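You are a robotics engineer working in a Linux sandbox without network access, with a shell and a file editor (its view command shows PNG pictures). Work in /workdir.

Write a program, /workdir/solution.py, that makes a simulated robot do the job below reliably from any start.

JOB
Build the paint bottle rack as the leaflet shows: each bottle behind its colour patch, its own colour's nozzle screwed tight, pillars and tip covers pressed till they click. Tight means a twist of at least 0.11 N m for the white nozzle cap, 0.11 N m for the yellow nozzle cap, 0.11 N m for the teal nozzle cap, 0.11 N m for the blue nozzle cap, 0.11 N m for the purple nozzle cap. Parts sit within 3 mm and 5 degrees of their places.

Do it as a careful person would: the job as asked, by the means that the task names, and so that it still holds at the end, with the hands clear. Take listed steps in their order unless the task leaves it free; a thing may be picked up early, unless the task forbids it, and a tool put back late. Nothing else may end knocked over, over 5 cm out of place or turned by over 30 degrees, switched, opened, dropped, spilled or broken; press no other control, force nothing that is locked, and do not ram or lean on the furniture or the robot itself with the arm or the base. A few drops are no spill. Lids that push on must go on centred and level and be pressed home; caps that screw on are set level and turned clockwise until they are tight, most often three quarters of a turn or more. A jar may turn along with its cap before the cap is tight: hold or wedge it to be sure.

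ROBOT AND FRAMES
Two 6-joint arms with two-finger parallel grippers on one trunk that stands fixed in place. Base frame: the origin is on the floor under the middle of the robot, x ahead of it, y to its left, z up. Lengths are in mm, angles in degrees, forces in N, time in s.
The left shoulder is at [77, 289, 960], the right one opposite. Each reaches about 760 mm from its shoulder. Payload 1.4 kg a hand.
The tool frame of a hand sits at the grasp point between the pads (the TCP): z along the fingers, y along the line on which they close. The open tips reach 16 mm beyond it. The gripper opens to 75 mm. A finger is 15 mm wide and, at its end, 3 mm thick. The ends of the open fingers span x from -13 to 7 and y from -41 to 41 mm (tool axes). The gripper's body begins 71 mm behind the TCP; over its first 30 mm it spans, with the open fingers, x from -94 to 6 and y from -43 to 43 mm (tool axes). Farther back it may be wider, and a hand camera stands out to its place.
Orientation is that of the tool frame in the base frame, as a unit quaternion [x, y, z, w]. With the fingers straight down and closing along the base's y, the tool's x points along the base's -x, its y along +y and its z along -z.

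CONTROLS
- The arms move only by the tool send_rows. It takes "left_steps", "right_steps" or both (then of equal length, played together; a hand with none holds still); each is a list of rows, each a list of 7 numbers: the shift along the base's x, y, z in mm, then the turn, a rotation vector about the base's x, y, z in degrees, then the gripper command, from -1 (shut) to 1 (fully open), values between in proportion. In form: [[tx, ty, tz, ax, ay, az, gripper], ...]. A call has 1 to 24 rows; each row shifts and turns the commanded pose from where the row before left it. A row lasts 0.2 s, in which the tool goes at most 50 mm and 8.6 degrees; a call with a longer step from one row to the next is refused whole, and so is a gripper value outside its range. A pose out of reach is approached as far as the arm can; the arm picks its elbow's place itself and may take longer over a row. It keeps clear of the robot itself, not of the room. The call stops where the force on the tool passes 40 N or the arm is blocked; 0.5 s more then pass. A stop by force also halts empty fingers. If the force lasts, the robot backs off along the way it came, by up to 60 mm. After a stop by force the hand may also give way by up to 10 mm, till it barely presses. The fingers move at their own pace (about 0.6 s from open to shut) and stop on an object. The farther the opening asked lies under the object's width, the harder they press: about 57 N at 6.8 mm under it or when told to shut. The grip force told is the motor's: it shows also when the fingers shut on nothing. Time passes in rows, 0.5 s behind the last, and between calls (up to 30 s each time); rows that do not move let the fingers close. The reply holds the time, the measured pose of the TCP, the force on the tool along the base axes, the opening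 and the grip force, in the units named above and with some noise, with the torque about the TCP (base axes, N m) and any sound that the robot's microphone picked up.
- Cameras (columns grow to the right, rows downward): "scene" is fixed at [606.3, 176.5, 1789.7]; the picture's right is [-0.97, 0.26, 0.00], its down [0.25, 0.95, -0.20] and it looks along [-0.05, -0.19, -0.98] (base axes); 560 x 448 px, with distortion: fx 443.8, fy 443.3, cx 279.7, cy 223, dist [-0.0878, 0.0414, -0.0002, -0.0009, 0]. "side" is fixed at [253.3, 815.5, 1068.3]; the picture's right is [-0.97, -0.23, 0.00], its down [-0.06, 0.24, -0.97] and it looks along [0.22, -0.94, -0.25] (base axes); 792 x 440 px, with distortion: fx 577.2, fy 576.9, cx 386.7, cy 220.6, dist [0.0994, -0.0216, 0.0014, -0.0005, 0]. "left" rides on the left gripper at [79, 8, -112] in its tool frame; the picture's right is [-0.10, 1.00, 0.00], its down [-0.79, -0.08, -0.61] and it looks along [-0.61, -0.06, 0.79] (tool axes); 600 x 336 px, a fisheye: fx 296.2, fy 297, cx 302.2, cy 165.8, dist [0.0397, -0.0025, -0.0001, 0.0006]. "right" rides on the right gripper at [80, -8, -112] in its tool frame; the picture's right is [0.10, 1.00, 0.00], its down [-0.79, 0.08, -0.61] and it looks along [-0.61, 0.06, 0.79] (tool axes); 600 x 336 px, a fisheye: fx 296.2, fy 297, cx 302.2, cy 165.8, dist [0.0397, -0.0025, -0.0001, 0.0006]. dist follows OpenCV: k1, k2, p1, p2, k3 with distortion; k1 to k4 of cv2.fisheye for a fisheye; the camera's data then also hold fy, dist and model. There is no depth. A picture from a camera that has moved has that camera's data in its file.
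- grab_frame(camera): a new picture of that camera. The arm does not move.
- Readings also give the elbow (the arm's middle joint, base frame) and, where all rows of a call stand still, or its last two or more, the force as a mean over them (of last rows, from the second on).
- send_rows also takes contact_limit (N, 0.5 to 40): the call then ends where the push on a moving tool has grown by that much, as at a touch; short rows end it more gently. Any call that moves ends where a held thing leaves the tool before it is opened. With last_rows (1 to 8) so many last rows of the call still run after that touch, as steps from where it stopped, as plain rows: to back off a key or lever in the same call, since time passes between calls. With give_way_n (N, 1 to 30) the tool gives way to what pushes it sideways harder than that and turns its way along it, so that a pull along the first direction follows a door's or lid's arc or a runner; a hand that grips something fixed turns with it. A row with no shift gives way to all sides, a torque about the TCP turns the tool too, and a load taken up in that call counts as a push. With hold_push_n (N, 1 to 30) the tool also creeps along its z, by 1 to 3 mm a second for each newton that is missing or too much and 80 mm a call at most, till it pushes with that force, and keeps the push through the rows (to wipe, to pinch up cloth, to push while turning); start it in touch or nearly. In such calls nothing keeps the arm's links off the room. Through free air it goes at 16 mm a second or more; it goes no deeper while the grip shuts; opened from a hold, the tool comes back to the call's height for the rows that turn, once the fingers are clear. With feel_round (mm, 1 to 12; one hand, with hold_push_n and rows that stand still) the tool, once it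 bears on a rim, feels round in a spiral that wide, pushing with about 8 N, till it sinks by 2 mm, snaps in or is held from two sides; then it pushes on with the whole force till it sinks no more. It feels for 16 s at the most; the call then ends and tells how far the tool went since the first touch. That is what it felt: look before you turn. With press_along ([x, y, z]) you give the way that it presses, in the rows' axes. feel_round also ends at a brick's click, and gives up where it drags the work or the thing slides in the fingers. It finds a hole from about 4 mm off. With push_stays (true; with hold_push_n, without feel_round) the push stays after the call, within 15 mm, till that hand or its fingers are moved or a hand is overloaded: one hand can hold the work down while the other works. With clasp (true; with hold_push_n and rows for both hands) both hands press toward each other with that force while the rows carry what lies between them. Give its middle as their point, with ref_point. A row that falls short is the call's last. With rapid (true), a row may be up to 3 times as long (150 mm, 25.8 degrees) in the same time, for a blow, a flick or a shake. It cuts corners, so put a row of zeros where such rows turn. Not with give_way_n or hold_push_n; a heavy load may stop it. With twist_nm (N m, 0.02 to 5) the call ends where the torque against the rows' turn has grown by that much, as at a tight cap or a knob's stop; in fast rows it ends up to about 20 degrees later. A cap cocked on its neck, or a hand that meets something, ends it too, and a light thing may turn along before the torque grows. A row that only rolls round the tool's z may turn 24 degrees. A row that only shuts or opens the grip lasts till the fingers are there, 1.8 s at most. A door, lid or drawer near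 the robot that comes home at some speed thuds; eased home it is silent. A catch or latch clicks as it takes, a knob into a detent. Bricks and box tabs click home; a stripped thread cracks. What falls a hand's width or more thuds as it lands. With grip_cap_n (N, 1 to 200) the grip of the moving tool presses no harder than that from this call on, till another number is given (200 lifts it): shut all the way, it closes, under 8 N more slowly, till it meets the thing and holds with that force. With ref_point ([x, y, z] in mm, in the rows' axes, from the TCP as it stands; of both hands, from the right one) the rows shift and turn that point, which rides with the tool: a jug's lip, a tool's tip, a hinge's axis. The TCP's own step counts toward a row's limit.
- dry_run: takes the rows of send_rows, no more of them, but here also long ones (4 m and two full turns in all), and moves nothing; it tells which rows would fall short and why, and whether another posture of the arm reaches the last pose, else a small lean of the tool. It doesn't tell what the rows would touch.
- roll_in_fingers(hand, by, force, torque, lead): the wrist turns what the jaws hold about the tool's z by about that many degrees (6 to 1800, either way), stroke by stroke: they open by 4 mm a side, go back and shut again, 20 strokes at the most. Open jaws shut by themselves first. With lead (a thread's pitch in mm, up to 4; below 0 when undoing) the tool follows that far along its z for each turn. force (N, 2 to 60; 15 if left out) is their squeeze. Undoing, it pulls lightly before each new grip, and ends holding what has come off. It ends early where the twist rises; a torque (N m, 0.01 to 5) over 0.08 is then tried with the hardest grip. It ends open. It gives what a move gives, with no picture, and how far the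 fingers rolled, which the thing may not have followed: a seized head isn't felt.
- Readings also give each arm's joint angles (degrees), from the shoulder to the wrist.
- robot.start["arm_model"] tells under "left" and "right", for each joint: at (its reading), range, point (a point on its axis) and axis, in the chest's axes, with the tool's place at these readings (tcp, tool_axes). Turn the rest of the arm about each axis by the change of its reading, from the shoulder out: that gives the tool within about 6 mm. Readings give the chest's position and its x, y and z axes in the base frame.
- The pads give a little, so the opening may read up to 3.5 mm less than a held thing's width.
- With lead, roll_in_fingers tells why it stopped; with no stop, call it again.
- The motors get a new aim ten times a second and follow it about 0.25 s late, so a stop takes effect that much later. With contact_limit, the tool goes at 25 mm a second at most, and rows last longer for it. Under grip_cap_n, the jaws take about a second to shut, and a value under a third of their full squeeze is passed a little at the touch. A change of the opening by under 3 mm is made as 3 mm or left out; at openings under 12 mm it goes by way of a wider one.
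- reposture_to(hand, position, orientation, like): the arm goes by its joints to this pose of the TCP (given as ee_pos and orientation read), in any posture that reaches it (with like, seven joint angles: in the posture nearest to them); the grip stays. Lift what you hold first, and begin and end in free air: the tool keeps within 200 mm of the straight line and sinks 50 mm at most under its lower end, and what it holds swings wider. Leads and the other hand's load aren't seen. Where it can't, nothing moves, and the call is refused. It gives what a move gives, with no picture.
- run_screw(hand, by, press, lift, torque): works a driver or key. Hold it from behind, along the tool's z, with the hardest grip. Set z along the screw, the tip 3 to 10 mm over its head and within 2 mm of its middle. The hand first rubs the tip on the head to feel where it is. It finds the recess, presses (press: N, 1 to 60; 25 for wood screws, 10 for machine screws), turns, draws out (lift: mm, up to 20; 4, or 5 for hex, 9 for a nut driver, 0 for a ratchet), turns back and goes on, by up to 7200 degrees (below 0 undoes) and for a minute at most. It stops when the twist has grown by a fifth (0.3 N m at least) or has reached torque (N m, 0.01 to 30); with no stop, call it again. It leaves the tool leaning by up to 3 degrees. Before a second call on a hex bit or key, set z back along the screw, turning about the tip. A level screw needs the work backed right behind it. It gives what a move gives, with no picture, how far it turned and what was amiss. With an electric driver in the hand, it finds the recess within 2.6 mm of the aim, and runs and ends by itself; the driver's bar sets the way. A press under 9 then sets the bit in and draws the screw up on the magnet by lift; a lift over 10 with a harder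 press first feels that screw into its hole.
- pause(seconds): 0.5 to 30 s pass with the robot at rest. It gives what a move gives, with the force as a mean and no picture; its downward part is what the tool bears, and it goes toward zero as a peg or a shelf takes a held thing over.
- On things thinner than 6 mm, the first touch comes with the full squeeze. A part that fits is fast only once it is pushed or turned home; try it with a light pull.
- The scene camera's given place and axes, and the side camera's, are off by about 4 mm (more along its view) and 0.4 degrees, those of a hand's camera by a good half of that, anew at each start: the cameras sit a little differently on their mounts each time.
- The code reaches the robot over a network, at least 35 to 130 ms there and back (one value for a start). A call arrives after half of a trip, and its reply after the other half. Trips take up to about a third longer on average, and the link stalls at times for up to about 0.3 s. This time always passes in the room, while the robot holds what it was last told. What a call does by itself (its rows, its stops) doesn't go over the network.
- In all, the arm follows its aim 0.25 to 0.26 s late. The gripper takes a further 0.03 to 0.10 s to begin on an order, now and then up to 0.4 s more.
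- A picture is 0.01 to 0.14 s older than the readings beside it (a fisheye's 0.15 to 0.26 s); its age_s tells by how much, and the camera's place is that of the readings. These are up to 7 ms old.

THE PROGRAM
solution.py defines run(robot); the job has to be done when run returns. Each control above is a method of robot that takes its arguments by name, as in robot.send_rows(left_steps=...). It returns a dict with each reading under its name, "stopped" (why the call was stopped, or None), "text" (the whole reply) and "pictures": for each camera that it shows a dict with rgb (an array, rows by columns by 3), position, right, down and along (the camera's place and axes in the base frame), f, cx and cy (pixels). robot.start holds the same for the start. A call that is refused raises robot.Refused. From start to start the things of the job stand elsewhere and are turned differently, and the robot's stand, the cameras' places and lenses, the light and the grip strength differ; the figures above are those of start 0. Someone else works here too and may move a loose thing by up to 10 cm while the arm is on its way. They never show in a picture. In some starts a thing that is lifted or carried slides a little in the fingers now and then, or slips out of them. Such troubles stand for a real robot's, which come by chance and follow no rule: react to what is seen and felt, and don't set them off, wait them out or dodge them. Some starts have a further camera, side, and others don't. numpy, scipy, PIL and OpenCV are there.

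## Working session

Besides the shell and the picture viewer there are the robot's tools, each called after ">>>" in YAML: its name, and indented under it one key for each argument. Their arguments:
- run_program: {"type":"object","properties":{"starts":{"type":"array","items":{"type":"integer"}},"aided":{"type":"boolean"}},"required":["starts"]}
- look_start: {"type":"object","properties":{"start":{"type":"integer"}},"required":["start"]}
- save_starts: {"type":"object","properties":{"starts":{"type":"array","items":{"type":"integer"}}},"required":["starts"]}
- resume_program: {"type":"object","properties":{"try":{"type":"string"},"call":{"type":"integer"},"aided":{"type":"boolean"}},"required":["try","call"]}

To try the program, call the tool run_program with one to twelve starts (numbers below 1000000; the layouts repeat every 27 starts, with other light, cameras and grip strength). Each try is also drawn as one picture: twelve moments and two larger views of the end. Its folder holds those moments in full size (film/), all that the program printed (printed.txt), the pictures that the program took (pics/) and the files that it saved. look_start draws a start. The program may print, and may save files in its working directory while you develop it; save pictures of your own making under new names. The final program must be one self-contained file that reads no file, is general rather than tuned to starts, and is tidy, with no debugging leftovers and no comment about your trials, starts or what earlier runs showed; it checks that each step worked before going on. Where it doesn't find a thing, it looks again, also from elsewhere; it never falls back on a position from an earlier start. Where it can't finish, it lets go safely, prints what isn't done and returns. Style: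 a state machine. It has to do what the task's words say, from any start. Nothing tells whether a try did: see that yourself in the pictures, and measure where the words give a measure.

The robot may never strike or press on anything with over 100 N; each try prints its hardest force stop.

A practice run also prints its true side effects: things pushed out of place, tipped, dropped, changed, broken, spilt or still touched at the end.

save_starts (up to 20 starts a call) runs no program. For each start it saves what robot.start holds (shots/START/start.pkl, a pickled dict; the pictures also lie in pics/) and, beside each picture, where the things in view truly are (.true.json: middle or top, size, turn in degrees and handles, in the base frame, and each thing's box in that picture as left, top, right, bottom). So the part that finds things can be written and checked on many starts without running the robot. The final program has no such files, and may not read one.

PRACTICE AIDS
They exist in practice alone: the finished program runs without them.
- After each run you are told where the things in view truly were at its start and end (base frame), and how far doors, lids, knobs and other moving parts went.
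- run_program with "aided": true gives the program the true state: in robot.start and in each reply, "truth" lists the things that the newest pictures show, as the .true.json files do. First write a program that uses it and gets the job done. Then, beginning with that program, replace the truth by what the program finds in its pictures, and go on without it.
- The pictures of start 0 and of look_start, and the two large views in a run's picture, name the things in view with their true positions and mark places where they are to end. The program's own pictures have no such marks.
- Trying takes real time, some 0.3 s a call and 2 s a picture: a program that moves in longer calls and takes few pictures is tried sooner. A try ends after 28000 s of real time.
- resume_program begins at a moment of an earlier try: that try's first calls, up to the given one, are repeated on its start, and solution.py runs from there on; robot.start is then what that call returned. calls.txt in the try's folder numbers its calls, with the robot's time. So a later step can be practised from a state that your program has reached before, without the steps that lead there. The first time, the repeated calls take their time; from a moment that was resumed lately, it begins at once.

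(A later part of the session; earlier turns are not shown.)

```bash
cd /workdir; cat dev/src/g_kinds.py dev/src/gg_table.py
```

```text
TIP = np.array([1.25, 0.0, 11.0])


class Kind:
    """A sort of part: its shape and size, the turn after which it looks the same (0 if round), and how it may rest.

    The rests give the height of its middle for each tilt: standing (0), lying (about 90) or on its head (180).
    """

    def __init__(self, name, shape, radius, length, period, swivel, rests, level=TABLE):
        self.name, self.shape, self.radius, self.length = name, shape, radius, length
        self.period, self.rests, self.level = period, rests, level
        self.sliding = np.array([1, 1, 0.02, 0.02, 0.02, swivel])
        self.middle = UP * length / 2

    def resting(self, x, y, yaw, tilt, level=None):
        x, y, yaw = np.broadcast_arrays(x, y, yaw)
        R = about(2, yaw) @ about(1, tilt)
        return Pose(np.stack([x, y, np.full(x.shape, (level or self.level) + self.rests[tilt])], -1) - R @ self.middle, R)

    def settled(self, pose):
        """The resting pose that is most like this one."""
        tilt = min(self.rests, key=lambda tilt: abs(tilt - angle_between(pose.R[:, 2], UP)))
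        return self.resting(*pose(self.middle)[:2], heading(pose.R[:, 2 if tilt % 180 else 0]), tilt)


BASE = Kind("base", base_shape, 48.0, 0.0, 360, 0.4, {0: 0.0}, BASE_TOP)
LEAFLET = Kind("leaflet", leaflet_shape, 60.0, 0.0, 360, 0.4, {0: 0.0})
DECK = Kind("deck", deck_shape, 8.7, DECK_THICK, 180, 0.4, {0: DECK_THICK / 2}, TABLE + 14)
PILLAR = Kind("pillar", pillar_shape, 8.85, 53.8, 0, 2.5, {0: 26.9, 90: 8.85})
BOTTLE = Kind("bottle", bottle_shape, 19.5, 108.8, 90, 2.5, {0: 54.4, 90: 19.5})
CAP = Kind("cap", cap_shape, 15.3, 42.5, 0, 2.5, {0: 21.25, 90: 15.3, 117.5: 10.9})
COVER = Kind("cover", cover_shape, 6.7, 19.2, 0, 3.0, {0: 9.6, 90: 6.7, 180: 9.6})


class Thing(Frame):
    """One part. It rests in the room, or rides on a hand or on the part that it is fitted to."""

    def __init__(self, belief, kind, colour=None):
        super().__init__(belief, Pose())
        self.kind, self.colour = kind, colour
        self.shape = kind.shape(colour) if colour else kind.shape()
        self.known = False
        self.missed_since, self.seen_in = 0, 0  # numbers of pictures

    def __str__(self):
        return f"{self.colour} {self.kind.name}" if self.colour else self.kind.name

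    @property
    def centre(self):
        return self.pose(self.kind.middle)

    def leeway(self):
        """The covariance of the steps by which the part may have moved unnoticed, to be scaled as needed.

        A held part slides up or down and swivels between the fingers; a loose one slides on the table.
        """
        if isinstance(self.parent, ArmModel):
            tool = self.parent.pose
            level = unit(np.cross(tool.R[:, 1], UP))
            axes = Pose(tool(TIP), np.transpose([level, tool.R[:, 1], np.cross(level, tool.R[:, 1])]))
            return scatter(self.pose, [0.35, 0.1, 1, 0.2, 0.6 if self.kind.period else 2, 0.2], axes)
        if self.parent is None:
            return scatter(self.pose, self.kind.sliding, Pose(self.centre))
        return scatter(self.pose, [0.5, 0.5, 0.5, *self.kind.sliding[5] * np.array([0.25, 0.25, 0.5])], Pose(self.pose.p))

    def loosen(self, scale):
        self.belief.covariance[self.slot, self.slot] += scale ** 2 * self.leeway()

    def put(self, pose, scale, parent=None):
        """Believe the part to be about at this pose."""
        self.parent, self.known, self.missed_since = parent, True, None
        self.local = pose if parent is None else parent.pose.inv() @ pose
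        self.restart(scale ** 2 * self.leeway())

    def solids(self):
        pose = self.pose
        return [solid.at(pose) for solid in self.shape.solids]

    def corners(self):
        """Points that stand for the part in checks of clearance, in its own frame."""
        return np.vstack([solid.corners() for solid in self.shape.solids])
DECK_REST = [box(-25, 25, -170, 170, -14, 0)] + [box(-42, 42, y - 12, y + 12, -14, 0) for y in (-93, 93)]
SEARCH_AREA = np.mgrid[200:860:4, -500:500:4].astype(float)


def best_views(views, point):
    """Up to six of the pictures that show a place from near by."""
    def worth(view):
        at = view.project(point + 12 * NOISE[:20, :3] * [1, 1, 0.3])
        return view.sample(view.open, at[None]).mean() * view.focal[0] / np.linalg.norm(view.pose.p - point)

    return sorted(views, key=worth)[-6:]


class Table:
    """Everything known about the things on the table, and the recent pictures of them."""

    def __init__(self, belief):
        self.belief = belief
        self.base, self.leaflet, self.deck = (Thing(belief, kind) for kind in (BASE, LEAFLET, DECK))
        self.things = [self.base, self.leaflet, self.deck]
        for kind, colours in ((BOTTLE, COLOURS[::-1]), (PILLAR, [None] * 4), (CAP, COLOURS[::-1]), (COVER, COLOURS[::-1])):
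            self.things += [Thing(belief, kind, colour) for colour in colours]
        self.deck_rest, self.ground = [], []
        self.views, self.view_count = [], 0
        self.viewpoints = [Frame(belief, Pose()) for _ in range(18)]

    def of(self, kind, colour=None):
        return [thing for thing in self.things if thing.kind is kind and colour in (None, thing.colour)]

    def solids(self, *without):
        return self.deck_rest + [solid for thing in self.things if thing.known and thing not in without for solid in thing.solids()]

    def obstacles(self, *without):
        """What an arm has to keep clear of, with room for the tall things that have not been found yet."""
        solids = self.solids(*without) + [TRUNK]
        if not self.ground:
            solids.append(box(140, 900, -600, 600, 0, TABLE + 112))
        if self.base.known and not self.leaflet.known:
            solids.append(box(0, 25, -320, 320, 0, 275).at(self.base.pose @ Pose([62, 0, TABLE - BASE_TOP], about(1, 33))))
        return solids

    def free_spots(self, thing):
        """Clear places on the table among those where parts have stood, the roomiest first."""
        hull = cv2.convexHull(np.float32(self.ground))
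        grid = np.mgrid[200:700:15, -420:420:15].reshape(2, -1).T.astype(float)
        grid = grid[[cv2.pointPolygonTest(hull, tuple(point), True) > 20 for point in grid]]
        points = np.c_[grid, np.full(len(grid), TABLE + 10)]
        room = gaps(points[:, None], self.solids(thing), 60.0)
        distance = np.min([np.linalg.norm(grid - shoulder(hand)[:2], axis=1) for hand in SIDE], 0)
        score = np.where(room > 28 + thing.kind.radius / 2, room - 0.1 * abs(distance - 400) - 0.04 * abs(grid[:, 1]), -np.inf)
        while score.max() > -np.inf:
            spot = grid[score.argmax()]
            score[np.linalg.norm(grid - spot, axis=1) < 70] = -np.inf
            yield spot

    def add_view(self, picture, camera, arms, hulls=()):
        frame = self.viewpoints[self.view_count % len(self.viewpoints)]
        frame.take_after(camera)
        self.view_count += 1
        self.views = [view for view in self.views if view.frame is not frame] + [View(picture, self.view_count, frame, arms, hulls)]
        return self.views[-1]

    def lose(self, thing):
        """Forget where a part is; only the latest picture and later ones count in the search for it."""
        thing.take_after(thing)
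        thing.known, thing.missed_since = False, thing.missed_since or self.view_count

    def measure(self, thing, view, solids):
        """Take in what a picture shows of a known part; tells whether it is there, or None if the picture cannot tell."""
        def match_with(leeway):
            covariance = self.belief.between(thing, view.frame) + leeway ** 2 * thing.leeway()
            return Match([view], thing.shape, thing.pose, covariance, solids)

        match, leeway = match_with(0), 0
        if match.expected < 12:
            return None
        doubtful, least, lead, more = (0.7, 0.55, 0.08, -np.inf) if thing.parent is None else (0.55, 0.62, 0.18, 6)
        for wider in (3, 8) if isinstance(thing.parent, ArmModel) else (3,):
            other = match_with(wider) if match.merit < doubtful else match
            if other.merit > max(least, match.merit + lead) and other.count >= match.count + more:
                match, leeway = other, wider
        for attempt in range(3):
            if match.merit < 0.5:
                break
            thing.loosen(leeway * (attempt == 0))
            settled = match.blur < 6 or attempt == 2 or np.linalg.norm(match.step[3:]) < 0.7
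            self.belief.update(thing, view.frame, match.information, match.pull, settled)
            if settled:
                return True
            match = match_with(0)
        view.mask_out(solids)
        agreeing, shown = view.agreement(thing.shape.spots, thing.pose[None])
        return False if match.support < 0.5 and agreeing[0] < 0.3 * (shown[0] - 8) else None

    def observe(self, view):
        """Measure all known parts in a picture, the large ones first; tells which are there and which are clearly not."""
        solids = {thing: thing.solids() for thing in self.things if thing.known}
        verdicts = {True: [], False: [], None: []}
        for thing in solids:
            if thing is not self.leaflet:
                thing.loosen(0.15 if thing.parent is None else 0.05)
                others = [solid for other in solids if other is not thing for solid in solids[other]]
                verdicts[self.measure(thing, view, self.deck_rest + others)].append(thing)
        for thing in verdicts[True]:
            thing.missed_since, thing.seen_in = None, view.number
        return verdicts[True], verdicts[False]

    def find_base(self, view):
        """Find the base with an arm whose errors are not known yet."""
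        base = self.base
        poses, = next(self.guesses(base, [view]))
        pose = poses[likeness([view], base.shape.spots, poses, 8).argmax()]
        match = Match([view], base.shape, pose, scatter(pose, [6, 6, 20, 3, 3, 2], pose), [])
        if match.support > 0.6 and match.count > 60:
            base.put(pose, 25)
            self.belief.update(base, view.frame, match.information, match.pull, False)

    def peaks(self, thing, views):
        """Places on the table over which the pictures show a part's colour, as a blob of its size."""
        kind, score = thing.kind, -1.0
        tint = int(thing.shape.spots[0, 6])
        for height in {min(kind.radius, kind.length / 2), kind.length / 2}:
            points = np.stack([*SEARCH_AREA, np.full(SEARCH_AREA[0].shape, TABLE + height)], -1)
            tinted, shown = 0.0, 0.6
            for view in views:
                at = view.project(points)
                tinted, shown = tinted + view.sample(view.tints[tint] * view.open, at) / 255, shown + view.sample(view.open, at)
            size = 0.2 * kind.radius + 0.4
            (xx, xy), (_, yy) = map(np.gradient, np.gradient(cv2.GaussianBlur(tinted / shown, (0, 0), size)))
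            score = np.maximum(score, size ** 2 * (-xx - yy - 0.8 * np.hypot(xx - yy, 2 * xy)))
        for _ in range(8):
            spot = SEARCH_AREA.reshape(2, -1)[:, score.argmax()]
            if score.max() < 0.02:
                break
            score[np.hypot(*(SEARCH_AREA - spot[:, None, None])) < 8 + kind.radius] = 0
            yield spot

    def guesses(self, thing, views):
        """For each likely place of a part, some arrays of poses in which it may rest there."""
        kind = thing.kind
        if kind is LEAFLET:
            behind = kind.resting(*lattice(range(55, 115, 5), range(-140, 141, 4), range(-6, 7, 2)), 0)
            yield [self.base.pose.shifted(-BASE_TOP * UP) @ behind]
        elif kind in (BASE, DECK):
            yield [kind.resting(*lattice(range(200, 760, 6), range(-220, 221, 12), range(-10, 11, 5)), 0)]
        else:
            offsets = np.linspace(-1, 1, 13) * min(18, 4 + kind.length / 4)
            for x, y in self.peaks(thing, views):
                yield [kind.resting(*lattice(x + offsets, y + offsets), yaw, tilt)
                       for tilt in kind.rests for yaw in range(0, 360 if tilt % 180 else max(kind.period, 1), 15)]

    def rate(self, thing, pose, spread, views, solids):
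        """Match a part closely near a resting pose; tells how well it fits, and where."""
        covariance = scatter(pose, spread * thing.kind.sliding, Pose(pose(thing.kind.middle)))
        match = Match(views, thing.shape, pose, covariance, solids)
        alike = likeness(views, thing.shape.spots, match.pose[None])[0]
        if thing is not self.deck and gaps(match.pose(thing.shape.solids[0].pose.p)[None, None], solids)[0] < 0.7 * min(thing.kind.radius, 8):
            return 0.0, pose
        return match.count / (match.expected + 12) + 0.3 * (alike - 0.65) - 0.08 * (pose.R[2, 2] < -0.3), match.pose

    def likelier_way(self, thing, pose, views, solids):
        """A round part's pose as it is or turned end for end, whichever explains more edges."""
        def worth(way):
            match = Match(views, thing.shape, way, scatter(way, 1.5 * thing.kind.sliding, Pose(way(thing.kind.middle))), solids)
            return match.count - 0.5 * (match.expected - match.count) + 15 * len(views) * likeness(views, thing.shape.spots, match.pose[None])[0]

        other = pose.turned(turn(180 * pose.R[:, 1]), pose(thing.shape.solids[0].pose.p))
        may_rest = round(angle_between(other.R[:, 2], UP) / 90) * 90 in thing.kind.rests
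        return other if may_rest and worth(other) > worth(pose) + 2 + 4 * len(views) * (other.R[2, 2] < -0.5) else pose

    def candidates(self, thing, arrays, recent, solids):
        """The likeliest poses at one place: how well each fits, the pose, and the pictures used."""
        shape, is_large = thing.shape, len(arrays) == 1
        views = recent if is_large else best_views(recent, arrays[0].p.mean(0))[-4:]
        likeliest = []
        for poses in arrays:
            score = likeness(views, shape.spots, poses, 3.0 * len(views)) + (0 if is_large else 1.5 * crispness(views, shape, poses))
            likeliest.append((score.max(), poses[score.argmax()]))
        likeliest.sort(key=lambda entry: -entry[0])
        for score, pose in likeliest[:3]:
            if score > 0.85 * likeliest[0][0]:
                views = best_views(recent, pose.p)
                yield *self.rate(thing, pose, 5 if is_large else 2.5, views, solids), views

    def search(self, thing, least=0.5):
        """Look for a part in the pictures taken since it was missed; tells whether it was found."""
        solids = self.solids(thing)
        recent = [view for view in self.views if view.number >= thing.missed_since]
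        for view in recent:
            view.mask_out(solids)
        found = [(0.0, None, [])]
        for arrays in self.guesses(thing, recent):
            for score, pose, views in self.candidates(thing, arrays, recent, solids):
                is_far = thing.seen_in and np.linalg.norm((pose.p - thing.pose.p)[:2]) > 150
                found.append((score - 0.1 * is_far, pose, views))
            found.sort(key=lambda entry: -entry[0])
            if found[0][0] > 0.78:
                break
        score, pose, views = found[0]
        if views and thing.kind in (PILLAR, COVER):
            pose = self.likelier_way(thing, pose, views, solids)
        if score > least:
            thing.put(pose, 2)
            thing.seen_in = self.view_count
            for view in views:
                self.measure(thing, view, solids)
            if thing is self.deck and not self.deck_rest:
                self.deck_rest = [solid.at(thing.pose) for solid in DECK_REST]
        return score > least

    def search_all(self):
        """Look for all parts that are not known, taking the clearest finds first."""
        for _, group in itertools.groupby(self.things, lambda thing: thing.kind):
            group = list(group)
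            for least in (0.68, 0.5) if len(group) > 1 else (0.45,):
                for thing in group:
                    if not thing.known:
                        self.search(thing, least)
```

```bash
cd /workdir; cat dev/src/h_plans.py; cat dev/trace.py
```

```text
PITCH_STEP = 7.5
HOVER = 45.0
LEG_COST = 7.0
STROKE_OPENING = 42.0


ASKEW = {  # skews against the part's axis, height on it, way by which the fingers stay short of that, width between them, cost
    PILLAR: [((20, 35, 145, 160), 21, 1.5, 22, 8)],
    CAP: [((0, 15, 165, 180), 8.5, 0, 34, 5), ((0, 15, 165, 180), 8.5, 5, 34, 7), ((30, 45, 60, 120, 135, 150), 8.5, 0, 37, 8),
          ((75, 90), 9, 12.5, 20, 8), ((75, 90), 9, 15, 20, 12), ((150, 165, 180), 33, 2, 10, 7)],
    COVER: [((15, 165), 10, 3.5, 16, 6), ((30, 45, 135, 150), 10, 3.5, 18, 8), ((60, 120), 9.6, 3.5, 23, 8), ((75, 90, 105), 9.6, 3.5, 23, 6)]}


class Holds:
    """The ways to hold a kind of part, as poses of the tool in the part's frame.

    A way has a pitch (the hand's lean when the part stands), the height of the fingertips on the part, and
    the depth by which they reach past its axis. Fitting asks for a pitch in a certain range. A lying part
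    that is hard to reach can also be taken askew, but only to be laid down elsewhere.
    """

    def __init__(self, kind, pitches, heights, depths, fitting, slack, rise, squeeze, weight, sides=(0,)):
        self.kind, self.slack, self.rise, self.squeeze, self.weight = kind, slack, rise, squeeze, weight
        self.spins = np.arange(0, 360, kind.period or 15)
        pitch, height, depth, side = lattice(np.arange(pitches[0], pitches[1] + 1, PITCH_STEP), heights, depths, sides)
        self.pitches, self.per_pitch, self.straight = pitch, len(heights) * len(depths) * len(sides), len(pitch)
        R = hand_rotation(0, pitch)
        points = np.stack([depth * np.sign(pitch + 0.1), side, height], -1)
        self.cost = 0.1 * abs(height - heights[0]) + 0.3 * abs(depth - depths[0]) + (side / 40) ** 2
        low, best, high = fitting
        self.fitting_cost = np.where((low <= pitch) & (pitch <= high), ((pitch - best) / 12) ** 2, np.inf)
        self.openings = np.full(len(pitch), 2 * kind.radius + slack)
        for skews, height, short, width, cost in ASKEW.get(kind, []):
            skew, lean = lattice(np.unique(wrap(np.outer(skews, [1, -1]))), (10, 30, 45, 51, 54, 56, 58))
            askew, each = about(0, skew) @ hand_rotation(0, 90 + lean), np.ones(len(skew))
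            R, points = np.vstack([R, askew]), np.vstack([points, height * UP - short * askew[..., 2]])
            self.cost, self.fitting_cost = np.r_[self.cost, cost * each], np.r_[self.fitting_cost, np.inf * each]
            self.openings = np.r_[self.openings, (width + slack) * each]
        self.tools = Pose(points - R @ TIP, R)


HOLDS = {holds.kind: holds for holds in (
    Holds(PILLAR, (-135, 142), (23, 29), (3.5, 0), (22, 42, 60), 18, 30, 200, 0.1),
    Holds(DECK, (0, 60), (9.5,), (0, 9), (0, 35, 60), 20, 35, 200, 0.5, (-90, -30, 30, 90)),
    Holds(BOTTLE, (-135, 142), (68, 73), (0, -6), (15, 32, 70), 14, 68, 30, 1.0),
    Holds(CAP, (-135, 142), (8.5,), (3.5, 0), (37, 55, 75), 16, 30, 200, 0.05),
    Holds(COVER, (-135, 142), (10,), (1.5, -0.5, -2), (30, 48, 75), 18, 30, 200, 0.0))}


def clearance(hand, q, tools, opening, solids, load=None, finger_worth=3):
    """Room round the hand, its load and the forearm for an array of tool poses.

    Close to a part that has just been seen, the room round the fingers counts several times over.
    """
    solids = [s for s in solids if s.distance(tools.p).min() < 330]
    fingers, body = finger_points(opening), body_balls(hand)
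    if load is not None:
        fingers = np.vstack([fingers, load])
    groups = [(*link_balls(hand, q), 0, 1), (tools(body[:, :3]), body[:, 3], 4, 1), (tools(fingers), np.zeros(len(fingers)), 0, finger_worth)]
    room = np.min([worth * ((points[..., 2] - radii).min(-1) - TABLE) for points, radii, _, worth in groups] + [trunk_gap(hand, q)], 0)
    for points, radii, margin, worth in groups:
        free = room > 0
        room[free] = np.minimum(room[free], worth * gaps(points[free], solids, 30.0 / worth, radii + margin))
    return room


def paced(hand, a, b):
    """Joint readings from a to b, one to a row, with a gentle start and end."""
    tools = forward(hand, np.linspace(a, b, 6))
    shifts, turns = np.diff(tools.p, axis=0), turn_of(tools.R[1:] @ tools.inv().R[:-1])
    count = int(max(np.linalg.norm(shifts, axis=1).max() / 8.4, np.linalg.norm(turns, axis=1).max() / 1.56, abs(b - a).max() / 8) + 2)
    speeds = np.minimum(np.minimum(np.arange(count) + 1, count - np.arange(count)) * 0.45, 1)
    return a + np.outer(speeds.cumsum() / speeds.sum(), b - a)


def route(arm, goal, opening, solids, load=None):
    """Joint readings along a short and free way to a pose of the tool."""
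    def stations(pose):
        inward = unit((shoulder(arm.hand) - pose.p) * [1, 1, 0])
        shifts = [up * UP + back * inward for up, back in ((40, 0), (80, 10), (130, 40), (180, 100), (20, 70), (90, 110))]
        return [[]] + [[q] for q in (arm.model.joints(pose.shifted(shift)) for shift in shifts) if freedom(q) > 1]

    def slack(path):
        path = np.vstack([arm.q, path])
        path = np.vstack([np.linspace(a, b, 3)[:2] for a, b in zip(path, path[1:])] + [path[-1]])
        tools = arm.model.tools(path)
        room = clearance(arm.hand, path, tools, opening, solids, load, 1)
        ends = [0.7 * room[i] - 1 + 0.2 * np.linalg.norm(tools.p - tools.p[i], axis=1) for i in (0, -1)]
        return (room - np.minimum(24, np.minimum(*ends))).min()

    end = arm.model.joints(goal)
    if joint_margin(end) < 1:
        raise Trouble("out of reach")
    high = arm.model.joints(Pose(shoulder(arm.hand) + [300, -60 * SIDE[arm.hand], 40], hand_rotation(0, 30)))
    ways = [[arm.q] + a + via + b + [end] for a, via, b in itertools.product(stations(arm.pose), ([], [high]), stations(goal))]
    paths = sorted((np.vstack([paced(arm.hand, a, b) for a, b in zip(way, way[1:])]) for way in ways), key=len)
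    best, best_slack = None, -8.0
    for path in paths:
        found = slack(path)
        if found > best_slack:
            best, best_slack = path, found
        if found >= 0:
            break
    if best is None:
        raise Trouble("no free way")
    return best


def viewpoint(arm, target, azimuth, lean, distance, solids):
    """A free pose of the tool, as near to the one asked as can be, from which the camera sees the target beside the fingers."""
    changes = np.array(lattice((0, -12, 12, -24, 24), (0, -8, 8, 16, 24, 36), (0, -35, 35, 70, 120)), float).T
    azimuth, lean, distance = ([azimuth, lean, distance] + changes).T
    R = hand_rotation(azimuth, lean)
    tools = Pose(target - hand_rotation(azimuth, lean + 24)[..., 2] * distance[:, None] - R @ arm.model.mount.p, R)
    q = arm.model.joints(tools)
    free = (freedom(q) > 6) & (clearance(arm.hand, q, tools, 75, solids, None, 1) >= 25)
    if not free.any():
        raise Trouble("no place to look from")
    return tools[np.where(free, ((changes / [12, 8, 35]) ** 2).sum(1), np.inf).argmin()]


def pose_costs(arm, tools, opening, solids, rise, least_freedom=1.2, least_room=4.0):
    """Cost of each of an array of tool poses that are reached from above; infinite where one is not possible."""
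    q = arm.model.joints(tools)
    free = np.minimum(freedom(q), freedom(arm.model.joints(tools.shifted(rise * UP))))
    costs, room = np.full(len(q), np.inf), np.full(len(q), 30.0)
    usable = (free > least_freedom) & (tools(np.array([[86, 0, -121], [-83, 0, -97]]))[..., 2].min(1) > TABLE + 13 + least_room)
    for height in (0, rise / 2, rise):
        if usable.any():
            found = clearance(arm.hand, q[usable], tools[usable].shifted(height * UP), opening, solids)
            room[usable] = np.minimum(room[usable], found)
            usable &= room > least_room
    costs[usable] = (12 / room[usable]) ** 2 + 10 / free[usable] + ((q[usable, 4] - 90) / 45) ** 2 + (q[usable, 5] / 120) ** 2
    return costs


def fitting_costs(arm, holds, tools, solids, least_freedom=7.0, least_room=4.0):
    """Fitting wants spare reach, and a wrist that is not bent sideways much."""
    costs = pose_costs(arm, tools, 2 * holds.kind.radius + holds.slack / 2, solids, holds.rise, least_freedom, least_room)
    return costs + ((arm.model.joints(tools)[:, 4] - 90) / 25) ** 2


class Options:
    """For each way to hold a part that rests in a pose: the best pose of one arm's tool, and its cost."""

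    def __init__(self, arm, holds, pose, solids, fitting):
        is_lying = abs(pose.R[2, 2]) < 0.7
        spins = np.degrees(np.arctan2(pose.R[2, 1], pose.R[2, 0])) + np.array([0.0, 180.0]) if is_lying else holds.spins
        tools = (pose @ spin(spins))[:, None] @ holds.tools
        extra = holds.fitting_cost if fitting else holds.cost
        wanted = np.isfinite(extra) & (is_lying | (np.arange(len(extra)) < holds.straight)) & (tools.R[..., 2, 2] < -0.2)
        costs = np.full(wanted.shape, np.inf)
        if fitting:
            costs[wanted] = fitting_costs(arm, holds, tools[wanted], solids)
        else:
            for opening in np.unique(holds.openings[wanted.any(0)]):
                chosen = wanted & (holds.openings == opening)
                costs[chosen] = pose_costs(arm, tools[chosen], opening, solids, HOVER)
        self.costs = costs.min(0) + extra
        self.tools = tools[costs.argmin(0), np.arange(len(extra))]

    def allow_tipping(self, holds):
        """Let the part be set down one step of pitch off level, from where it tips into place."""
        tipping = copy.deepcopy(self)
        for shift in (-holds.per_pitch, holds.per_pitch):
            own = np.arange(holds.straight)
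            other = np.clip(own + shift, 0, holds.straight - 1)
            better = self.costs[other] + 2.5 < tipping.costs[own]
            own, other = own[better], other[better]
            tipping.costs[own], tipping.tools.p[own], tipping.tools.R[own] = self.costs[other] + 2.5, self.tools.p[other], self.tools.R[other]
        return tipping


class Leg:
    """One carry of a part: the arm, its hold, its tool's poses where it takes and lets go, and the stop that it leads to."""

    def __init__(self, thing, arm, hold, take, give=None, stop=None, cost=0.0):
        self.thing, self.arm, self.hold, self.take, self.give, self.stop, self.cost = thing, arm, hold, take, give, stop, cost


class Stop:
    """A pose in which a part rests on its way, with each arm's options there and the best leg onward."""

    def __init__(self, arms, thing, pose, solids, is_seat=False):
        self.thing, self.pose, self.is_seat = thing, pose, is_seat
        holds = HOLDS[thing.kind]
        self.take = {arm: Options(arm, holds, pose, solids, is_seat) for arm in arms}
        tips = not holds.kind.period and not is_seat
        self.give = {arm: options.allow_tipping(holds) if tips else options for arm, options in self.take.items()}
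        self.leg, self.cost = None, 0.0 if is_seat else np.inf

    @property
    def is_in_reach(self):
        return any(np.isfinite(options.costs).any() for options in self.take.values())

    def consider(self, other):
        for arm, options in self.take.items():
            costs = options.costs + other.give[arm].costs + other.cost + LEG_COST
            hold = costs.argmin()
            if costs[hold] < self.cost:
                self.cost = costs[hold]
                self.leg = Leg(self.thing, arm, hold, options.tools[hold], other.give[arm].tools[hold], other, self.cost)


def stops_at(arms, thing, spot, solids):
    """The stops on one spot of the table, with room for a part that lands a little aside."""
    kind, roomy = thing.kind, [Solid(solid.pose, solid.half + 5, solid.is_round) for solid in solids]
    poses = [kind.resting(*spot, yaw, 0) for yaw in range(0, max(kind.period, 1), 15)]
    if thing.pose.R[2, 2] < 0.7:
        poses += [kind.resting(*spot, yaw, 90) for yaw in range(0, 360, 30)]
    return [Stop(arms, thing, pose, roomy) for pose in poses]


def plan_leg(arms, thing, seat, solids, spots, shunned):
    """The next leg of the cheapest way from where a part rests to its seat, by up to two stops on the table.

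    Grasps like the shunned ones, which have failed, cost more.
    """
    start = Stop(arms, thing, thing.pose, solids)
    if not start.is_in_reach:
        return None
    for options, failed in itertools.product(start.take.values(), shunned):
        options.costs += 6 * (np.degrees(Rotation.from_matrix(options.tools.R @ failed.R.T).magnitude()) < 12)
    end, stops = Stop(arms, thing, seat, solids, True), []
    start.consider(end)
    for count, spot in enumerate(itertools.islice(spots, 8)):
        if start.cost < 2 * LEG_COST + 5 + 5 * count:
            break
        new = stops_at(arms, thing, spot, solids)
        stops += new
        for stop, other in itertools.chain(zip(new, itertools.repeat(end)), itertools.product(stops, stops), itertools.product([start], stops)):
            stop.consider(other)
    return start.leg


def plan_move(arms, thing, solids, spots):
    """A leg that brings a part to one of the spots, to stay there."""
    start = Stop(arms, thing, thing.pose, solids)
    for count, spot in enumerate(itertools.islice(spots, 4 * start.is_in_reach)):
        for stop in stops_at(arms, thing, spot, solids):
            stop.cost = count
            start.consider(stop)
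    return start.leg


def plan_press(arms, thing, solids):
    """The steepest good hold on a part that stands in its place, for pressing it down hard."""
    holds, legs = HOLDS[thing.kind], []
    for arm in arms:
        options = Options(arm, holds, thing.pose, solids, False)
        costs = options.costs[:holds.straight] + ((holds.pitches - 10) / 9) ** 2
        costs += ((arm.model.joints(options.tools[:holds.straight])[:, 4] - 90) / 15) ** 2
        legs.append(Leg(thing, arm, costs.argmin(), options.tools[costs.argmin()], cost=costs.min()))
    leg = min(legs, key=lambda leg: leg.cost)
    if leg.cost == np.inf:
        raise Trouble(f"no room to press the {thing}")
    return leg


def resting_place(arm, thing, spots, wish, solids):
    """The pose of the tool, most like the one wished, in which a held part comes to rest on one of the spots."""
    kind = thing.kind
    azimuth, lean = lattice(heading(wish.R[:, 1]) - 90 + np.arange(-90, 91, 10), np.arange(-60, 76, 1.5))
    R = hand_rotation(azimuth, lean)
    parts = Pose(np.zeros((len(R), 3)), R) @ thing.local
    tilt = np.degrees(np.arccos(np.clip(parts.R[:, 2, 2], -1, 1)))
    off_level = abs(tilt[:, None] - list(kind.rests)).min(1)
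    level = off_level < (4 if kind.period else 11)
    R, parts, off_level = R[level], parts[level], off_level[level]
    lowest = parts(thing.corners())[..., 2].min(1)
    for spot in itertools.islice(spots, 8 * level.any()):
        tools = Pose(np.c_[spot - parts(kind.middle[None])[:, 0, :2], kind.level - lowest], R)
        costs = pose_costs(arm, tools, arm.opening + HOLDS[kind].slack / 2, solids, 30)
        costs += (off_level / 5) ** 2 + (np.degrees(Rotation.from_matrix(R @ wish.R.T).magnitude()) / 6) ** 1.5
        if np.isfinite(costs).any():
            return tools[costs.argmin()]
    raise Trouble(f"no place to set the {thing} down")


def stroke_plan(arms, cap, solids):
    """The arm, the lean and the azimuths of the longest free clockwise stroke round a cap."""
    best, azimuths = (0, None, None, None), np.arange(110.0, -111, -5)
    for arm, lean in itertools.product(arms, (52, 45, 58, 38, 65)):
        tools = stroke_tools(cap, azimuths, lean)
        q = arm.model.joints(tools)
        free = (freedom(q) > 5) & (abs(q[:, 4] - 90) < 60) & (clearance(arm.hand, q, tools, STROKE_OPENING, solids) > 12)
        runs = np.split(azimuths, np.nonzero(~free)[0])
        longest = max([runs[0]] + [run[1:] for run in runs[1:]], key=len)
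        spare = max(len(longest) - 21, 0)
        longest = longest[spare // 2:][:21]
        worth = len(longest) + 0.1 * spare - 0.15 * abs(lean - 52)
        if worth > best[0]:
            best = worth, arm, lean, longest
    if best[0] < 4:
        raise Trouble(f"no room to turn the {cap}")
    return best[1:]


def stroke_tools(cap, azimuths, lean):
    R = hand_rotation(azimuths, lean)
    return Pose(cap.pose(9 * UP) + 5.5 * about(2, azimuths)[..., 0] - R @ TIP, R)
# development wrapper: loads the sources, logs what the program does
import os,sys,glob,time,pickle,json,traceback,types
for f in sorted(glob.glob(os.environ.get('SRC','/workdir/dev/src')+'/[a-y]*_*.py'),key=lambda f:os.path.basename(f).split('_')[0]): exec(compile(open(f).read(),f,'exec'))
cv2.setNumThreads(1)
np.set_printoptions(precision=1,suppress=True,linewidth=220)
G={'t':0,'truth':None,'n':0}
def P(*a): print('%5.0f'%G['t'],*a)
def traced(cls,name,fmt):
    fn=getattr(cls,name) if isinstance(cls,type) else cls[name]
    def w(*a,**k):
        t=time.process_time();r=fn(*a,**k);G['dt']=time.process_time()-t
        try: m=fmt(a,r)
        except Exception as e: m='(trace failed: %r)'%e
        if m: P('  ',name,m)
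        return r
    w.__name__=name
    if isinstance(cls,type): setattr(cls,name,w)
    else: cls[name]=w
def desc(R):
    az=heading(R[:,1])-90;z=R[:,2];return '%d/%d'%(wrap(az),np.degrees(np.arctan2(z@toward(az),-z[2])))
def _read(a,r):
    G['t']=r['time_s'];G['n']+=1
    return [l for l in r['text'].splitlines() if not l.startswith(('left','right','chest','time_s','stops so','truth'))] or None
traced(Arm,'read',_read)
traced(Arm,'line_up',lambda a,r:'%s'%(a[0].miss(a[1],a[2])[0]))
traced(Arm,'lower',lambda a,r:'%s'%(a[0].miss(a[1],a[2])[0]))
traced(Arm,'resync',lambda a,r:a[0].hand)
traced(Arm,'press',lambda a,r:'%s %s F%s'%(a[3],G['job'].step.off.p,np.array(a[0].reply.get(a[0].hand+'_wrist_force',0))))
traced(Arm,'set_opening',lambda a,r:'%.0f -> %s %sN'%(a[1],a[0].opening,a[0].reply[a[0].hand+'_finger_force']))
traced(Table,'search',lambda a,r:'%s %s %s %.1fs'%(a[1],r,(a[1].centre.round(),a[1].pose.R[2,2].round(1)) if r else '',G['dt']))
traced(globals(),'plan_leg',lambda a,r:'%s %s %.1fs'%(a[1],r and '%s %s %s hold%d last=%s cost %.0f to %s'%(r.arm.hand,desc(r.take.R),desc(r.give.R),r.hold,r.is_last,r.cost,r.goal.p.round()),G['dt']))
traced(globals(),'stroke_plan',lambda a,r:'%s %s %s..%s'%(r[0].hand,r[1],r[2][0],r[2][-1]))
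traced(globals(),'route',lambda a,r:'%.1fs'%G['dt'] if G['dt']>3 else None)
traced(Fitter,'stroke',lambda a,r:'%.0f %s z %.1f yaw %.1f'%(r[0],r[1],a[2].local.p[2],wrap(heading(a[2].parent.local.R[:,0]),90)))
traced(Fitter,'sits',lambda a,r:'%s %s tilt %.1f'%(r,a[2].off.p,angle_between(a[2].off.R[:,2],UP)))
traced(Hands,'see_load',lambda a,r:'off %s'%(G['job'].step.off.p) if G['state']=='fit' else None)
def short(t): return (t.colour[0] if t.colour else '')+t.kind.name[:3]
_measure=Table.measure;_Match=Match
class Match(_Match):
    def __init__(s,*a,**k):
        _Match.__init__(s,*a,**k)
        if G.get('M') is not None: G['M'].append(s)
def measure(self,thing,view,solids):
    G['M']=[];before=thing.pose;r=_measure(self,thing,view,solids);G.setdefault('log',[]).append((thing,r,G['M'],before));G['M']=None;return r
Table.measure=measure
def draw(v,name):
    im=cv2.resize((255*(v.rgb[...,::-1]/255.)**.8).astype(np.uint8),None,fx=2,fy=2,interpolation=cv2.INTER_CUBIC)
    for t,r,ms,_ in G['log']:
        for u in (ms[-1].edges[0].at+.5)*2-.5: cv2.circle(im,tuple((u*8).astype(int)),7,{True:(0,200,0),False:(0,0,255),None:(255,0,255)}[r],-1,cv2.LINE_AA,3)
    cv2.imwrite(name,im,[cv2.IMWRITE_JPEG_QUALITY,85])
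_observe0=Table.observe
def observe(T,v):
    G['log']=[];t0=time.process_time();r=_observe0(T,v);dt=time.process_time()-t0
    J=G['job'];draw(v,'v%03d.jpg'%v.number);out=[];key=(J.step.thing,J.step.parent,T.base)
    for t,ok,ms,before in G['log']:
        m=ms[-1]
        if m.expected>=12 and (t in key or ok is False or (ok and len(ms)>1)): out.append('%s:%s%s%d/%d'%(short(t),{True:'',False:'NO ',None:'? '}[ok],'L'*(len(ms)>1),m.count,m.expected)+(' %s'%(m.pose.p-before.p) if t in key and ok else ''))
    P('   #%d seen %d %s %.1fs'%(v.number,len(r[0]),' '.join(out),dt));G['log']=[]
    return r
Table.observe=observe
class _Pickler(pickle.Pickler):
    def persistent_id(s,o):
        if isinstance(o,Kind): return ('kind',o.name)
        if isinstance(o,View): return ('view',)
        if o is G['robot']: return ('robot',)
        if isinstance(o,type) and globals().get(o.__name__) is o: return ('class',o.__name__)
    def reducer_override(s,o):
        if globals().get(type(o).__name__) is type(o): return (object.__new__,(type(o),),o.__dict__)
        return NotImplemented
class _Unpickler(pickle.Unpickler):
    def persistent_load(s,p): return {'kind':lambda:globals()[p[1].upper()],'view':lambda:None,'robot':lambda:G['robot'],'class':lambda:globals()[p[1]]}[p[0]]()
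def checkpoint(J):
    n=getattr(G['robot'],'n',0)
    try: _Pickler(open('ck%04d.pkl'%n,'wb')).dump(J)
    except Exception as e: P('checkpoint failed',repr(e))
    return n
def restore(path,robot):
    G['robot']=robot;J=_Unpickler(open(path,'rb')).load();J.table.views=[];G['job']=J;return J
def state(name):
    fn=getattr(Job,name)
    def w(self):
        G['job']=self;G['state']=name
        P(name.upper(),self.step.thing,'cpu %.0f'%time.process_time(),'ck%d'%checkpoint(self) if name in('choose','screw') else '')
        try: return fn(self)
        except Trouble:
            P('TROUBLE at',' < '.join('%s:%d'%(f.name,f.lineno) for f in traceback.extract_tb(sys.exc_info()[2])[:0:-1] if f.name!='w'));raise
    w.__name__=name;setattr(Job,name,w)
for n in [n for n,f in vars(Job).items() if callable(f) and n not in('__init__','run','pending')]: state(n)
def start(robot,until=None,ck=None,first='choose'):
    sys.stdout=open('log.txt','w',1);G['robot']=robot
    try:
        J=restore(ck,robot) if ck else Job(robot)
        if until: J.stages=J.stages[:until]
        J.run(getattr(J,first) if ck else J.survey)
        checkpoint(J)
    except Exception: traceback.print_exc(file=sys.stdout)
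    P('END cpu %.0f'%time.process_time())
```

```bash
cd /workdir; ls; ls tries 2>/dev/null | tail -5; cat dev/seg.sh; cat dev/j4.py; grep -l "no place to set" -r --include=log.txt . | head
```

```text
dev
pics
runs
shots
solution.py
start0
#!/bin/bash
# seg.sh RUN t0 t1 [width]
awk -v a=$2 -v b=$3 '{if($1+0==$1&&$1!="")t=$1} t>=a&&t<=b' /workdir/runs/$1/log.txt | grep -v 'RECOVER' | sed 's/  */ /g; s/ [0-9.]*s$//; s/\[ /[/g' | cut -c1-${4:-150}
exec(open('/workdir/dev/replay.py').read())
run=sys.argv[1];c=ck_before(run,float(sys.argv[2]));J=restore('/workdir/runs/%s/ck%04d.pkl'%(run,c[0]),Replay(run,c[0]))
th=[t for t in J.table.things if str(t)==sys.argv[3] and t.parent is None][int(sys.argv[4]) if len(sys.argv)>4 else 0]
print(th,th.centre,th.pose.R[:,2],'base',J.table.base.pose.p,heading(J.table.base.pose.R[:,0]))
for t in J.table.things:
    if t is not th and t.known:
        d=min(s.distance(th.centre[None])[0] for s in t.solids())
        if d<70: print('  ',t,t.centre,t.pose.R[:,2],'%.0f'%d)
holds=HOLDS[th.kind];solids=J.table.obstacles(th)
for arm in J.hands.arms:
    o=Options(arm,holds,th.pose,solids,False);ok=np.nonzero(np.isfinite(o.costs))[0]
    print(arm.hand,len(ok),[(int(i),desc(o.tools[i].R),round(float(o.costs[i]),1)) for i in ok[np.argsort(o.costs[ok])][:8]],holds.straight)
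    o=Options(arm,holds,th.pose,[TRUNK],False);ok=np.nonzero(np.isfinite(o.costs))[0]
    print('  free',len(ok),[(int(i),desc(o.tools[i].R),round(float(o.costs[i]),1)) for i in ok[np.argsort(o.costs[ok])][:8]])
print('spots',list(J.table.free_spots(th)))
print([(str(t),t.centre.round()) for t in J.table.things if t.parent is None], J.table.leaflet.pose.p)
./runs/031_start36/log.txt
```

```bash
cd /workdir; cat dev/src/f_sight.py | sed -n 1,237p
```

```text
HUES = {  # direction and half-width in degrees, and least strength, of a colour's difference from the table's
    "yellow": (277, 14, 0.3), "teal": (170, 18, 0.25), "blue": (121, 14, 0.3), "purple": (77, 19, 0.2), "wood": (316, 24, 0.085)}
NOISE = np.random.default_rng(0).normal(size=(1500, 6))


def ramp(value, low, high):
    return np.clip((value - low) / (high - low), 0, 1)


class View:
    """A picture, the frame from which it was taken, and the part of it that the arms leave free."""

    def __init__(self, picture, number, frame, arms, hulls):
        self.rgb = picture["rgb"].astype(np.float32)
        self.focal = np.array([picture["f"], picture["fy"]])
        self.centre = np.array([picture["cx"], picture["cy"]])
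        self.distortion, self.is_fisheye = picture["dist"], picture["model"] == "fisheye"
        self.number, self.frame, self.arms = number, frame, arms
        free = np.pad(np.ones(np.array(self.rgb.shape[:2]) - 2, np.uint8), 1)
        for corners in hulls:
            self.blank(free, corners)
        self.room = cv2.distanceTransform(free, cv2.DIST_L2, 3)
        self.glare = cv2.erode((self.rgb.min(2) > 243).astype(np.uint8), np.ones((3, 3)))
        self.gradient = np.dstack(np.gradient(cv2.GaussianBlur(np.log(self.rgb[..., 2] + 30), (0, 0), 1.0)))
        self.mask_out([])
        self.tints = self.find_tints()

    @property
    def pose(self):
        return self.frame.pose

    def pixels(self, local):
        """Where points in the camera's frame show."""
        across = np.hypot(local[..., :1], local[..., 1:2]) + 1e-9
        angle = np.arctan2(across, local[..., 2:])
        if self.is_fisheye:
            bent = angle * np.polyval([*self.distortion[::-1], 1], np.minimum(angle, 1.5) ** 2)
        else:
            flat = np.tan(np.minimum(angle, 0.9))
            bent = flat * np.polyval([*self.distortion[1::-1], 1], flat ** 2)
        return local[..., :2] / across * bent * self.focal + self.centre

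    def project(self, points):
        return self.pixels(self.pose.inv()(points))

    def blank(self, mask, local):
        cv2.fillConvexPoly(mask, cv2.convexHull(self.pixels(local).round().astype(np.int32)), 0)

    def mask_out(self, solids):
        """Leave what these solids cover out of the tally of tints."""
        mask, back = (self.room > 2.5).astype(np.uint8), self.pose.inv()
        for solid in solids + self.arms:
            corners = back(solid.corners())
            if corners[:, 2].min() > 10:
                self.blank(mask, corners)
        self.open = cv2.erode(mask, np.ones((3, 3)))

    def sample(self, image, pixels):
        return cv2.remap(image, pixels.astype(np.float32), None, cv2.INTER_LINEAR)

    def find_tints(self):
        """For each pixel and tint, how well they agree; colours are taken relative to the table's."""
        logs = np.log(cv2.GaussianBlur(self.rgb, (0, 0), 0.7) + 6)
        at = self.project(np.mgrid[280:620:10, -300:300:10, TABLE:TABLE + 1].reshape(3, -1).T)[None]
        samples = self.sample(logs, at)[0, self.sample(self.open, at)[0] > 0]
        if len(samples) < 50:
            samples = logs[self.open > 0][::20]
        light = samples[samples[:, 1] >= np.percentile(samples[:, 1], 30)]
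        warmth = light[:, 0] - light[:, 2]
        ground = np.median(light[warmth >= np.percentile(warmth, 40)], 0)
        red, green, blue = cv2.split(logs - ground)
        strength, hue = cv2.cartToPolar(red - green, blue - green, angleInDegrees=True)
        tints = {name: ramp(abs(hue - way), width + 5, width - 3) * ramp(strength, 0.7 * least, 1.3 * least)
                 for name, (way, width, least) in HUES.items()}
        coolness = blue - red - 0.12 * green
        tints["dark"] = ramp(coolness, 0.1, 0.25) * ramp(coolness + 0.4 * green, 0.35, 0.2) * ramp(abs(hue - 118), 45, 30)
        coded = np.clip(128 + 300 * coolness * self.open, 0, 255).astype(np.uint8)
        light = ramp(green - 1.5 * coolness, -0.95, -0.7) * ramp(strength, 0.36, 0.26)
        cooler = coolness - (cv2.medianBlur(coded, 61) - 128.0) / 300
        shaded = np.log(cv2.medianBlur(self.rgb[..., 1].astype(np.uint8), 61) + 6.0) - logs[..., 1]
        shading = np.maximum(ramp(abs(shaded), 0.06, 0.2), ramp(cv2.blur(np.linalg.norm(self.gradient, axis=2), (5, 5)), 0.008, 0.025))
        tints["white"] = np.maximum(light * np.maximum(ramp(cooler, 0.02, 0.08), 0.6 * shading), 0.2 * self.glare)
        tints["hollow"] = ramp(shaded, 0.5, 0.9)
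        tints["pale"] = ramp(coolness, 0.04, 0.12) * light
        tints["bare"] = 1 - tints["pale"]
        return (255 * np.stack([tints[name] for name in TINTS])).astype(np.uint8)

    def agreement(self, spots, poses):
        """For an array of poses of a shape: how many of its spots show their tint, and how many show at all."""
        local = self.pose.inv() @ poses
        facing = (unit(local.inv().p[:, None] - spots[:, :3]) * spots[:, 3:6]).sum(-1) > 0.15
        facing |= ~spots[:, 3:6].any(1)
        at = np.clip(self.pixels(local(spots[:, :3])).round(), 0, np.array(self.room.shape[::-1]) - 1).astype(int)
        shown = facing * self.open[at[..., 1], at[..., 0]].astype(np.float32)
        return (shown * self.tints[spots[:, 6].astype(int), at[..., 1], at[..., 0]]).sum(1) / 255, shown.sum(1)

    def crispness(self, shape, poses):
        """For nearby poses of one orientation: how many points of the shape's edges lie on edges, and how many show at all."""
        local = self.pose.inv() @ poses
        middle = local[len(local.p) // 2]
        points, along = (a[::2] for a in shape.edges(middle.inv().p)[:2])
        tangent = unit(self.pixels(middle(points + along)) - self.pixels(middle(points)))
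        at = self.pixels(local(points))
        gradient, shown = self.sample(self.gradient, at), self.sample(self.open, at)
        across = np.maximum(abs((gradient * tangent * [1, -1]).sum(-1)) - abs((gradient * tangent[:, ::-1]).sum(-1)), 0)
        return (shown * across / (across + 0.015)).sum(1), shown.sum(1, dtype=float)

    def unhidden(self, points, solids, margin=1.0):
        free = np.ones(len(points), bool)
        if len(points):
            middle = points.mean(0)
            size, sight = np.linalg.norm(points - middle, axis=1).max(), self.pose.p - middle
            for solid in solids + self.arms:
                offset = solid.pose.p - middle
                aside = offset - sight * np.clip(offset @ sight / (sight @ sight), 0, 1)
                if aside @ aside < (size + solid.size + margin) ** 2:
                    free &= ~solid.hides(points, self.pose.p, margin)
        return free


def hand_hulls(opening):
    """Corners of convex pieces that fill what a hand's camera sees of the hand, in tool axes."""
    hulls = [[[x, y, z] for x in (-94, 9) for y in np.linspace(-46, 46, 7) for z in (-62, -88)]]
    for side, pair in itertools.product((-1, 1), zip(FINGER, np.vstack([FINGER[1:], [-88, -92, 26]]))):
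        hulls.append([[x, side * (opening / 2 + y), z] for z, back, thick in pair for x in (back, FINGER_EDGE) for y in (0, thick)])
    return hulls


def likeness(views, spots, poses, doubt=3.0):
    """The share of a shape's spots that show their tint in the pictures, for an array of poses."""
    agreeing, shown = np.sum([view.agreement(spots, poses) for view in views], 0)
    return (agreeing + 0.2 * doubt) / (shown + doubt)


def crispness(views, shape, poses):
    crisp, shown = np.sum([view.crispness(shape, poses) for view in views], 0)
    return crisp / (shown + 10)


def hunt(score, mean, root, count, rounds=4):
    """Search by sampling for the best score under a unit normal prior."""
    for i in range(rounds):
        trials = np.vstack([mean, mean + np.roll(NOISE[:count], i, 1) @ root.T])
        best = trials[np.argsort(0.5 * (trials ** 2).sum(1) - score(trials))[:24]]
        mean, root = best[:12].mean(0), np.linalg.cholesky(1.5 * np.cov(best.T) + 1e-8 * np.eye(6))
    return best[0]


class Edges:
    """The edges that a shape should show in a picture, and the steps in colour that lie across them."""

    def __init__(self, view, shape, pose, solids, reach, is_own=False):
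        local = view.pose.inv() @ pose
        points, along, out, steps = shape.edges(local.inv().p)
        room = view.room + 5 if is_own else view.room
        at = view.pixels(local(points))
        keep = (view.sample(room, at[None])[0] > 3) & (view.sample(view.glare, at[None])[0] == 0) if len(at) else np.zeros(0, bool)
        keep[keep] = view.unhidden(pose(points[keep]), solids)
        points, along, out, steps, self.at = (a[keep] for a in (points, along, out, steps, at))
        moves = np.stack([view.pixels(local(points + 0.1 * e)) - self.at for e in np.eye(3)], 1) / 0.1
        tangent = unit(np.einsum("nk,nkc->nc", along, moves))
        self.normal = tangent[:, ::-1] * [-1, 1]
        self.normal *= np.sign(np.einsum("nk,nkc,nc->n", out, moves, self.normal))[:, None]
        gradient = np.einsum("nkc,nc->nk", moves, self.normal)
        self.slope = np.hstack([gradient, np.radians(np.cross(points, gradient))])
        offsets = np.arange(-reach - 1.5, reach + 1.6, 0.5)
        self.strength = np.zeros((0, len(offsets) - 4))
        if len(points):
            grid = self.at[:, None] + offsets[:, None] * self.normal[:, None]
            profile = sum(view.sample(view.rgb, grid + t * tangent[:, None]) for t in (-1, 0, 1)) / 3
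            rise = profile[:, 4:] + profile[:, 3:-1] - profile[:, 1:-3] - profile[:, :-4]
            strength = np.where(steps.any(1)[:, None], np.einsum("nkc,nc->nk", rise, steps), np.linalg.norm(rise, axis=2))
            self.strength = np.maximum(strength, 0) * (view.sample(room, grid[:, 2:-2]) > 2)


class Match:
    """Lays a shape on its colours and edges in some pictures, near where it is expected.

    The covariance is that of steps of the shape's frame from there; the solids may hide it. The support
    is the share of its edges that were found; the merit allows for those that a wide search finds by chance.
    """

    def __init__(self, views, shape, pose, covariance, solids, is_own=False):
        values, vectors = np.linalg.eigh(covariance)
        root = vectors * np.sqrt(np.maximum(values, 0))

        def edges_at(point, reach):
            self.pose = pose @ stepped(root @ point)
            self.edges = [Edges(view, shape, self.pose, solids, reach, is_own) for view in views]
            return np.vstack([e.slope for e in self.edges]), np.vstack([e.strength for e in self.edges])

        point = np.zeros(6)
        slope, strength = edges_at(point, 8)
        self.expected, self.count, self.support, self.merit = len(slope), 0, 0.0, 0.0
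        if self.expected < 8:
            return
        self.blur = np.sqrt(((slope @ root) ** 2).sum(1).mean())
        if self.blur > 2.5 and len(shape.spots):
            point = hunt(lambda trials: 30 * likeness(views, shape.spots, pose @ stepped(trials @ root.T)),
                         point, 1.3 * np.eye(6), 1500 if self.blur > 10 else 150)
            slope, strength = edges_at(point, 8)
        if self.blur > 0.7 and len(slope):
            evidence, start, A = strength / (strength.max(1, keepdims=True) + 25), point, slope @ root

            def score(trials):
                index = np.clip(2 * (trials - start) @ A.T + 17.5, 0, 34).astype(int)
                return 25 * evidence[np.arange(len(slope)), index].mean(1)

            point = hunt(score, point, np.linalg.cholesky(np.linalg.inv(np.eye(6) + A.T @ A / (9 * len(A)))), 400)
        for reach in (2.5, 1.5, 1.5):
            slope, strength = edges_at(point, reach)
            point = self.settle(point, root, slope, strength, reach)
        self.step = root @ point
        self.pose = pose @ stepped(self.step)
        if self.count >= 10 and point @ point < 20:
            self.merit = self.support - 0.025 * min(self.blur, 4)

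    def settle(self, point, root, slope, strength, reach):
        """Least squares on the nearest clear edges; the whole outline may swell or shrink by some tenths of a pixel and of a millimetre."""
        before, peak, after = strength[:, :-2], strength[:, 1:-1], strength[:, 2:]
        offsets = np.arange(-reach, reach + 0.1, 0.5)
        valid = (peak >= before) & (peak >= after) & (peak > 16)
        index = np.arange(len(peak)), (valid * np.sqrt(peak) * np.exp(-0.5 * (offsets / reach) ** 2)).argmax(1)
        self.shift = offsets[index[1]] + 0.25 * (before - after)[index] / ((before + after - 2 * peak)[index] - 1e-6)
        self.found = valid[index]
        slope = np.c_[slope, 0.3 * np.hypot(1, np.linalg.norm(slope[:, :3], axis=1))][self.found]
        shift = self.shift[self.found] + slope[:, :6] @ root @ point
        A, x = np.c_[slope[:, :6] @ root, slope[:, 6]], np.r_[point, 0]
        for scale in np.geomspace(reach / 1.5, reach / 3.5, 5):
            weight = 8 / np.sqrt(len(A) + 4) / (1 + ((shift - A @ x) / scale) ** 2)
            x = np.linalg.solve(A.T @ (weight[:, None] * A) + np.eye(7), A.T @ (weight * shift))
        information, pull = slope.T @ (weight[:, None] * slope), slope.T @ (weight * shift)
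        share = information[:6, 6] / (information[6, 6] + 1)
        self.information, self.pull = information[:6, :6] - np.outer(share, information[6, :6]), pull[:6] - share * pull[6]
        self.expected, self.count = len(peak), int((abs(shift - A @ x) < 0.8).sum())
        self.support = self.count / max(self.expected, 1)
        return x[:6]
```

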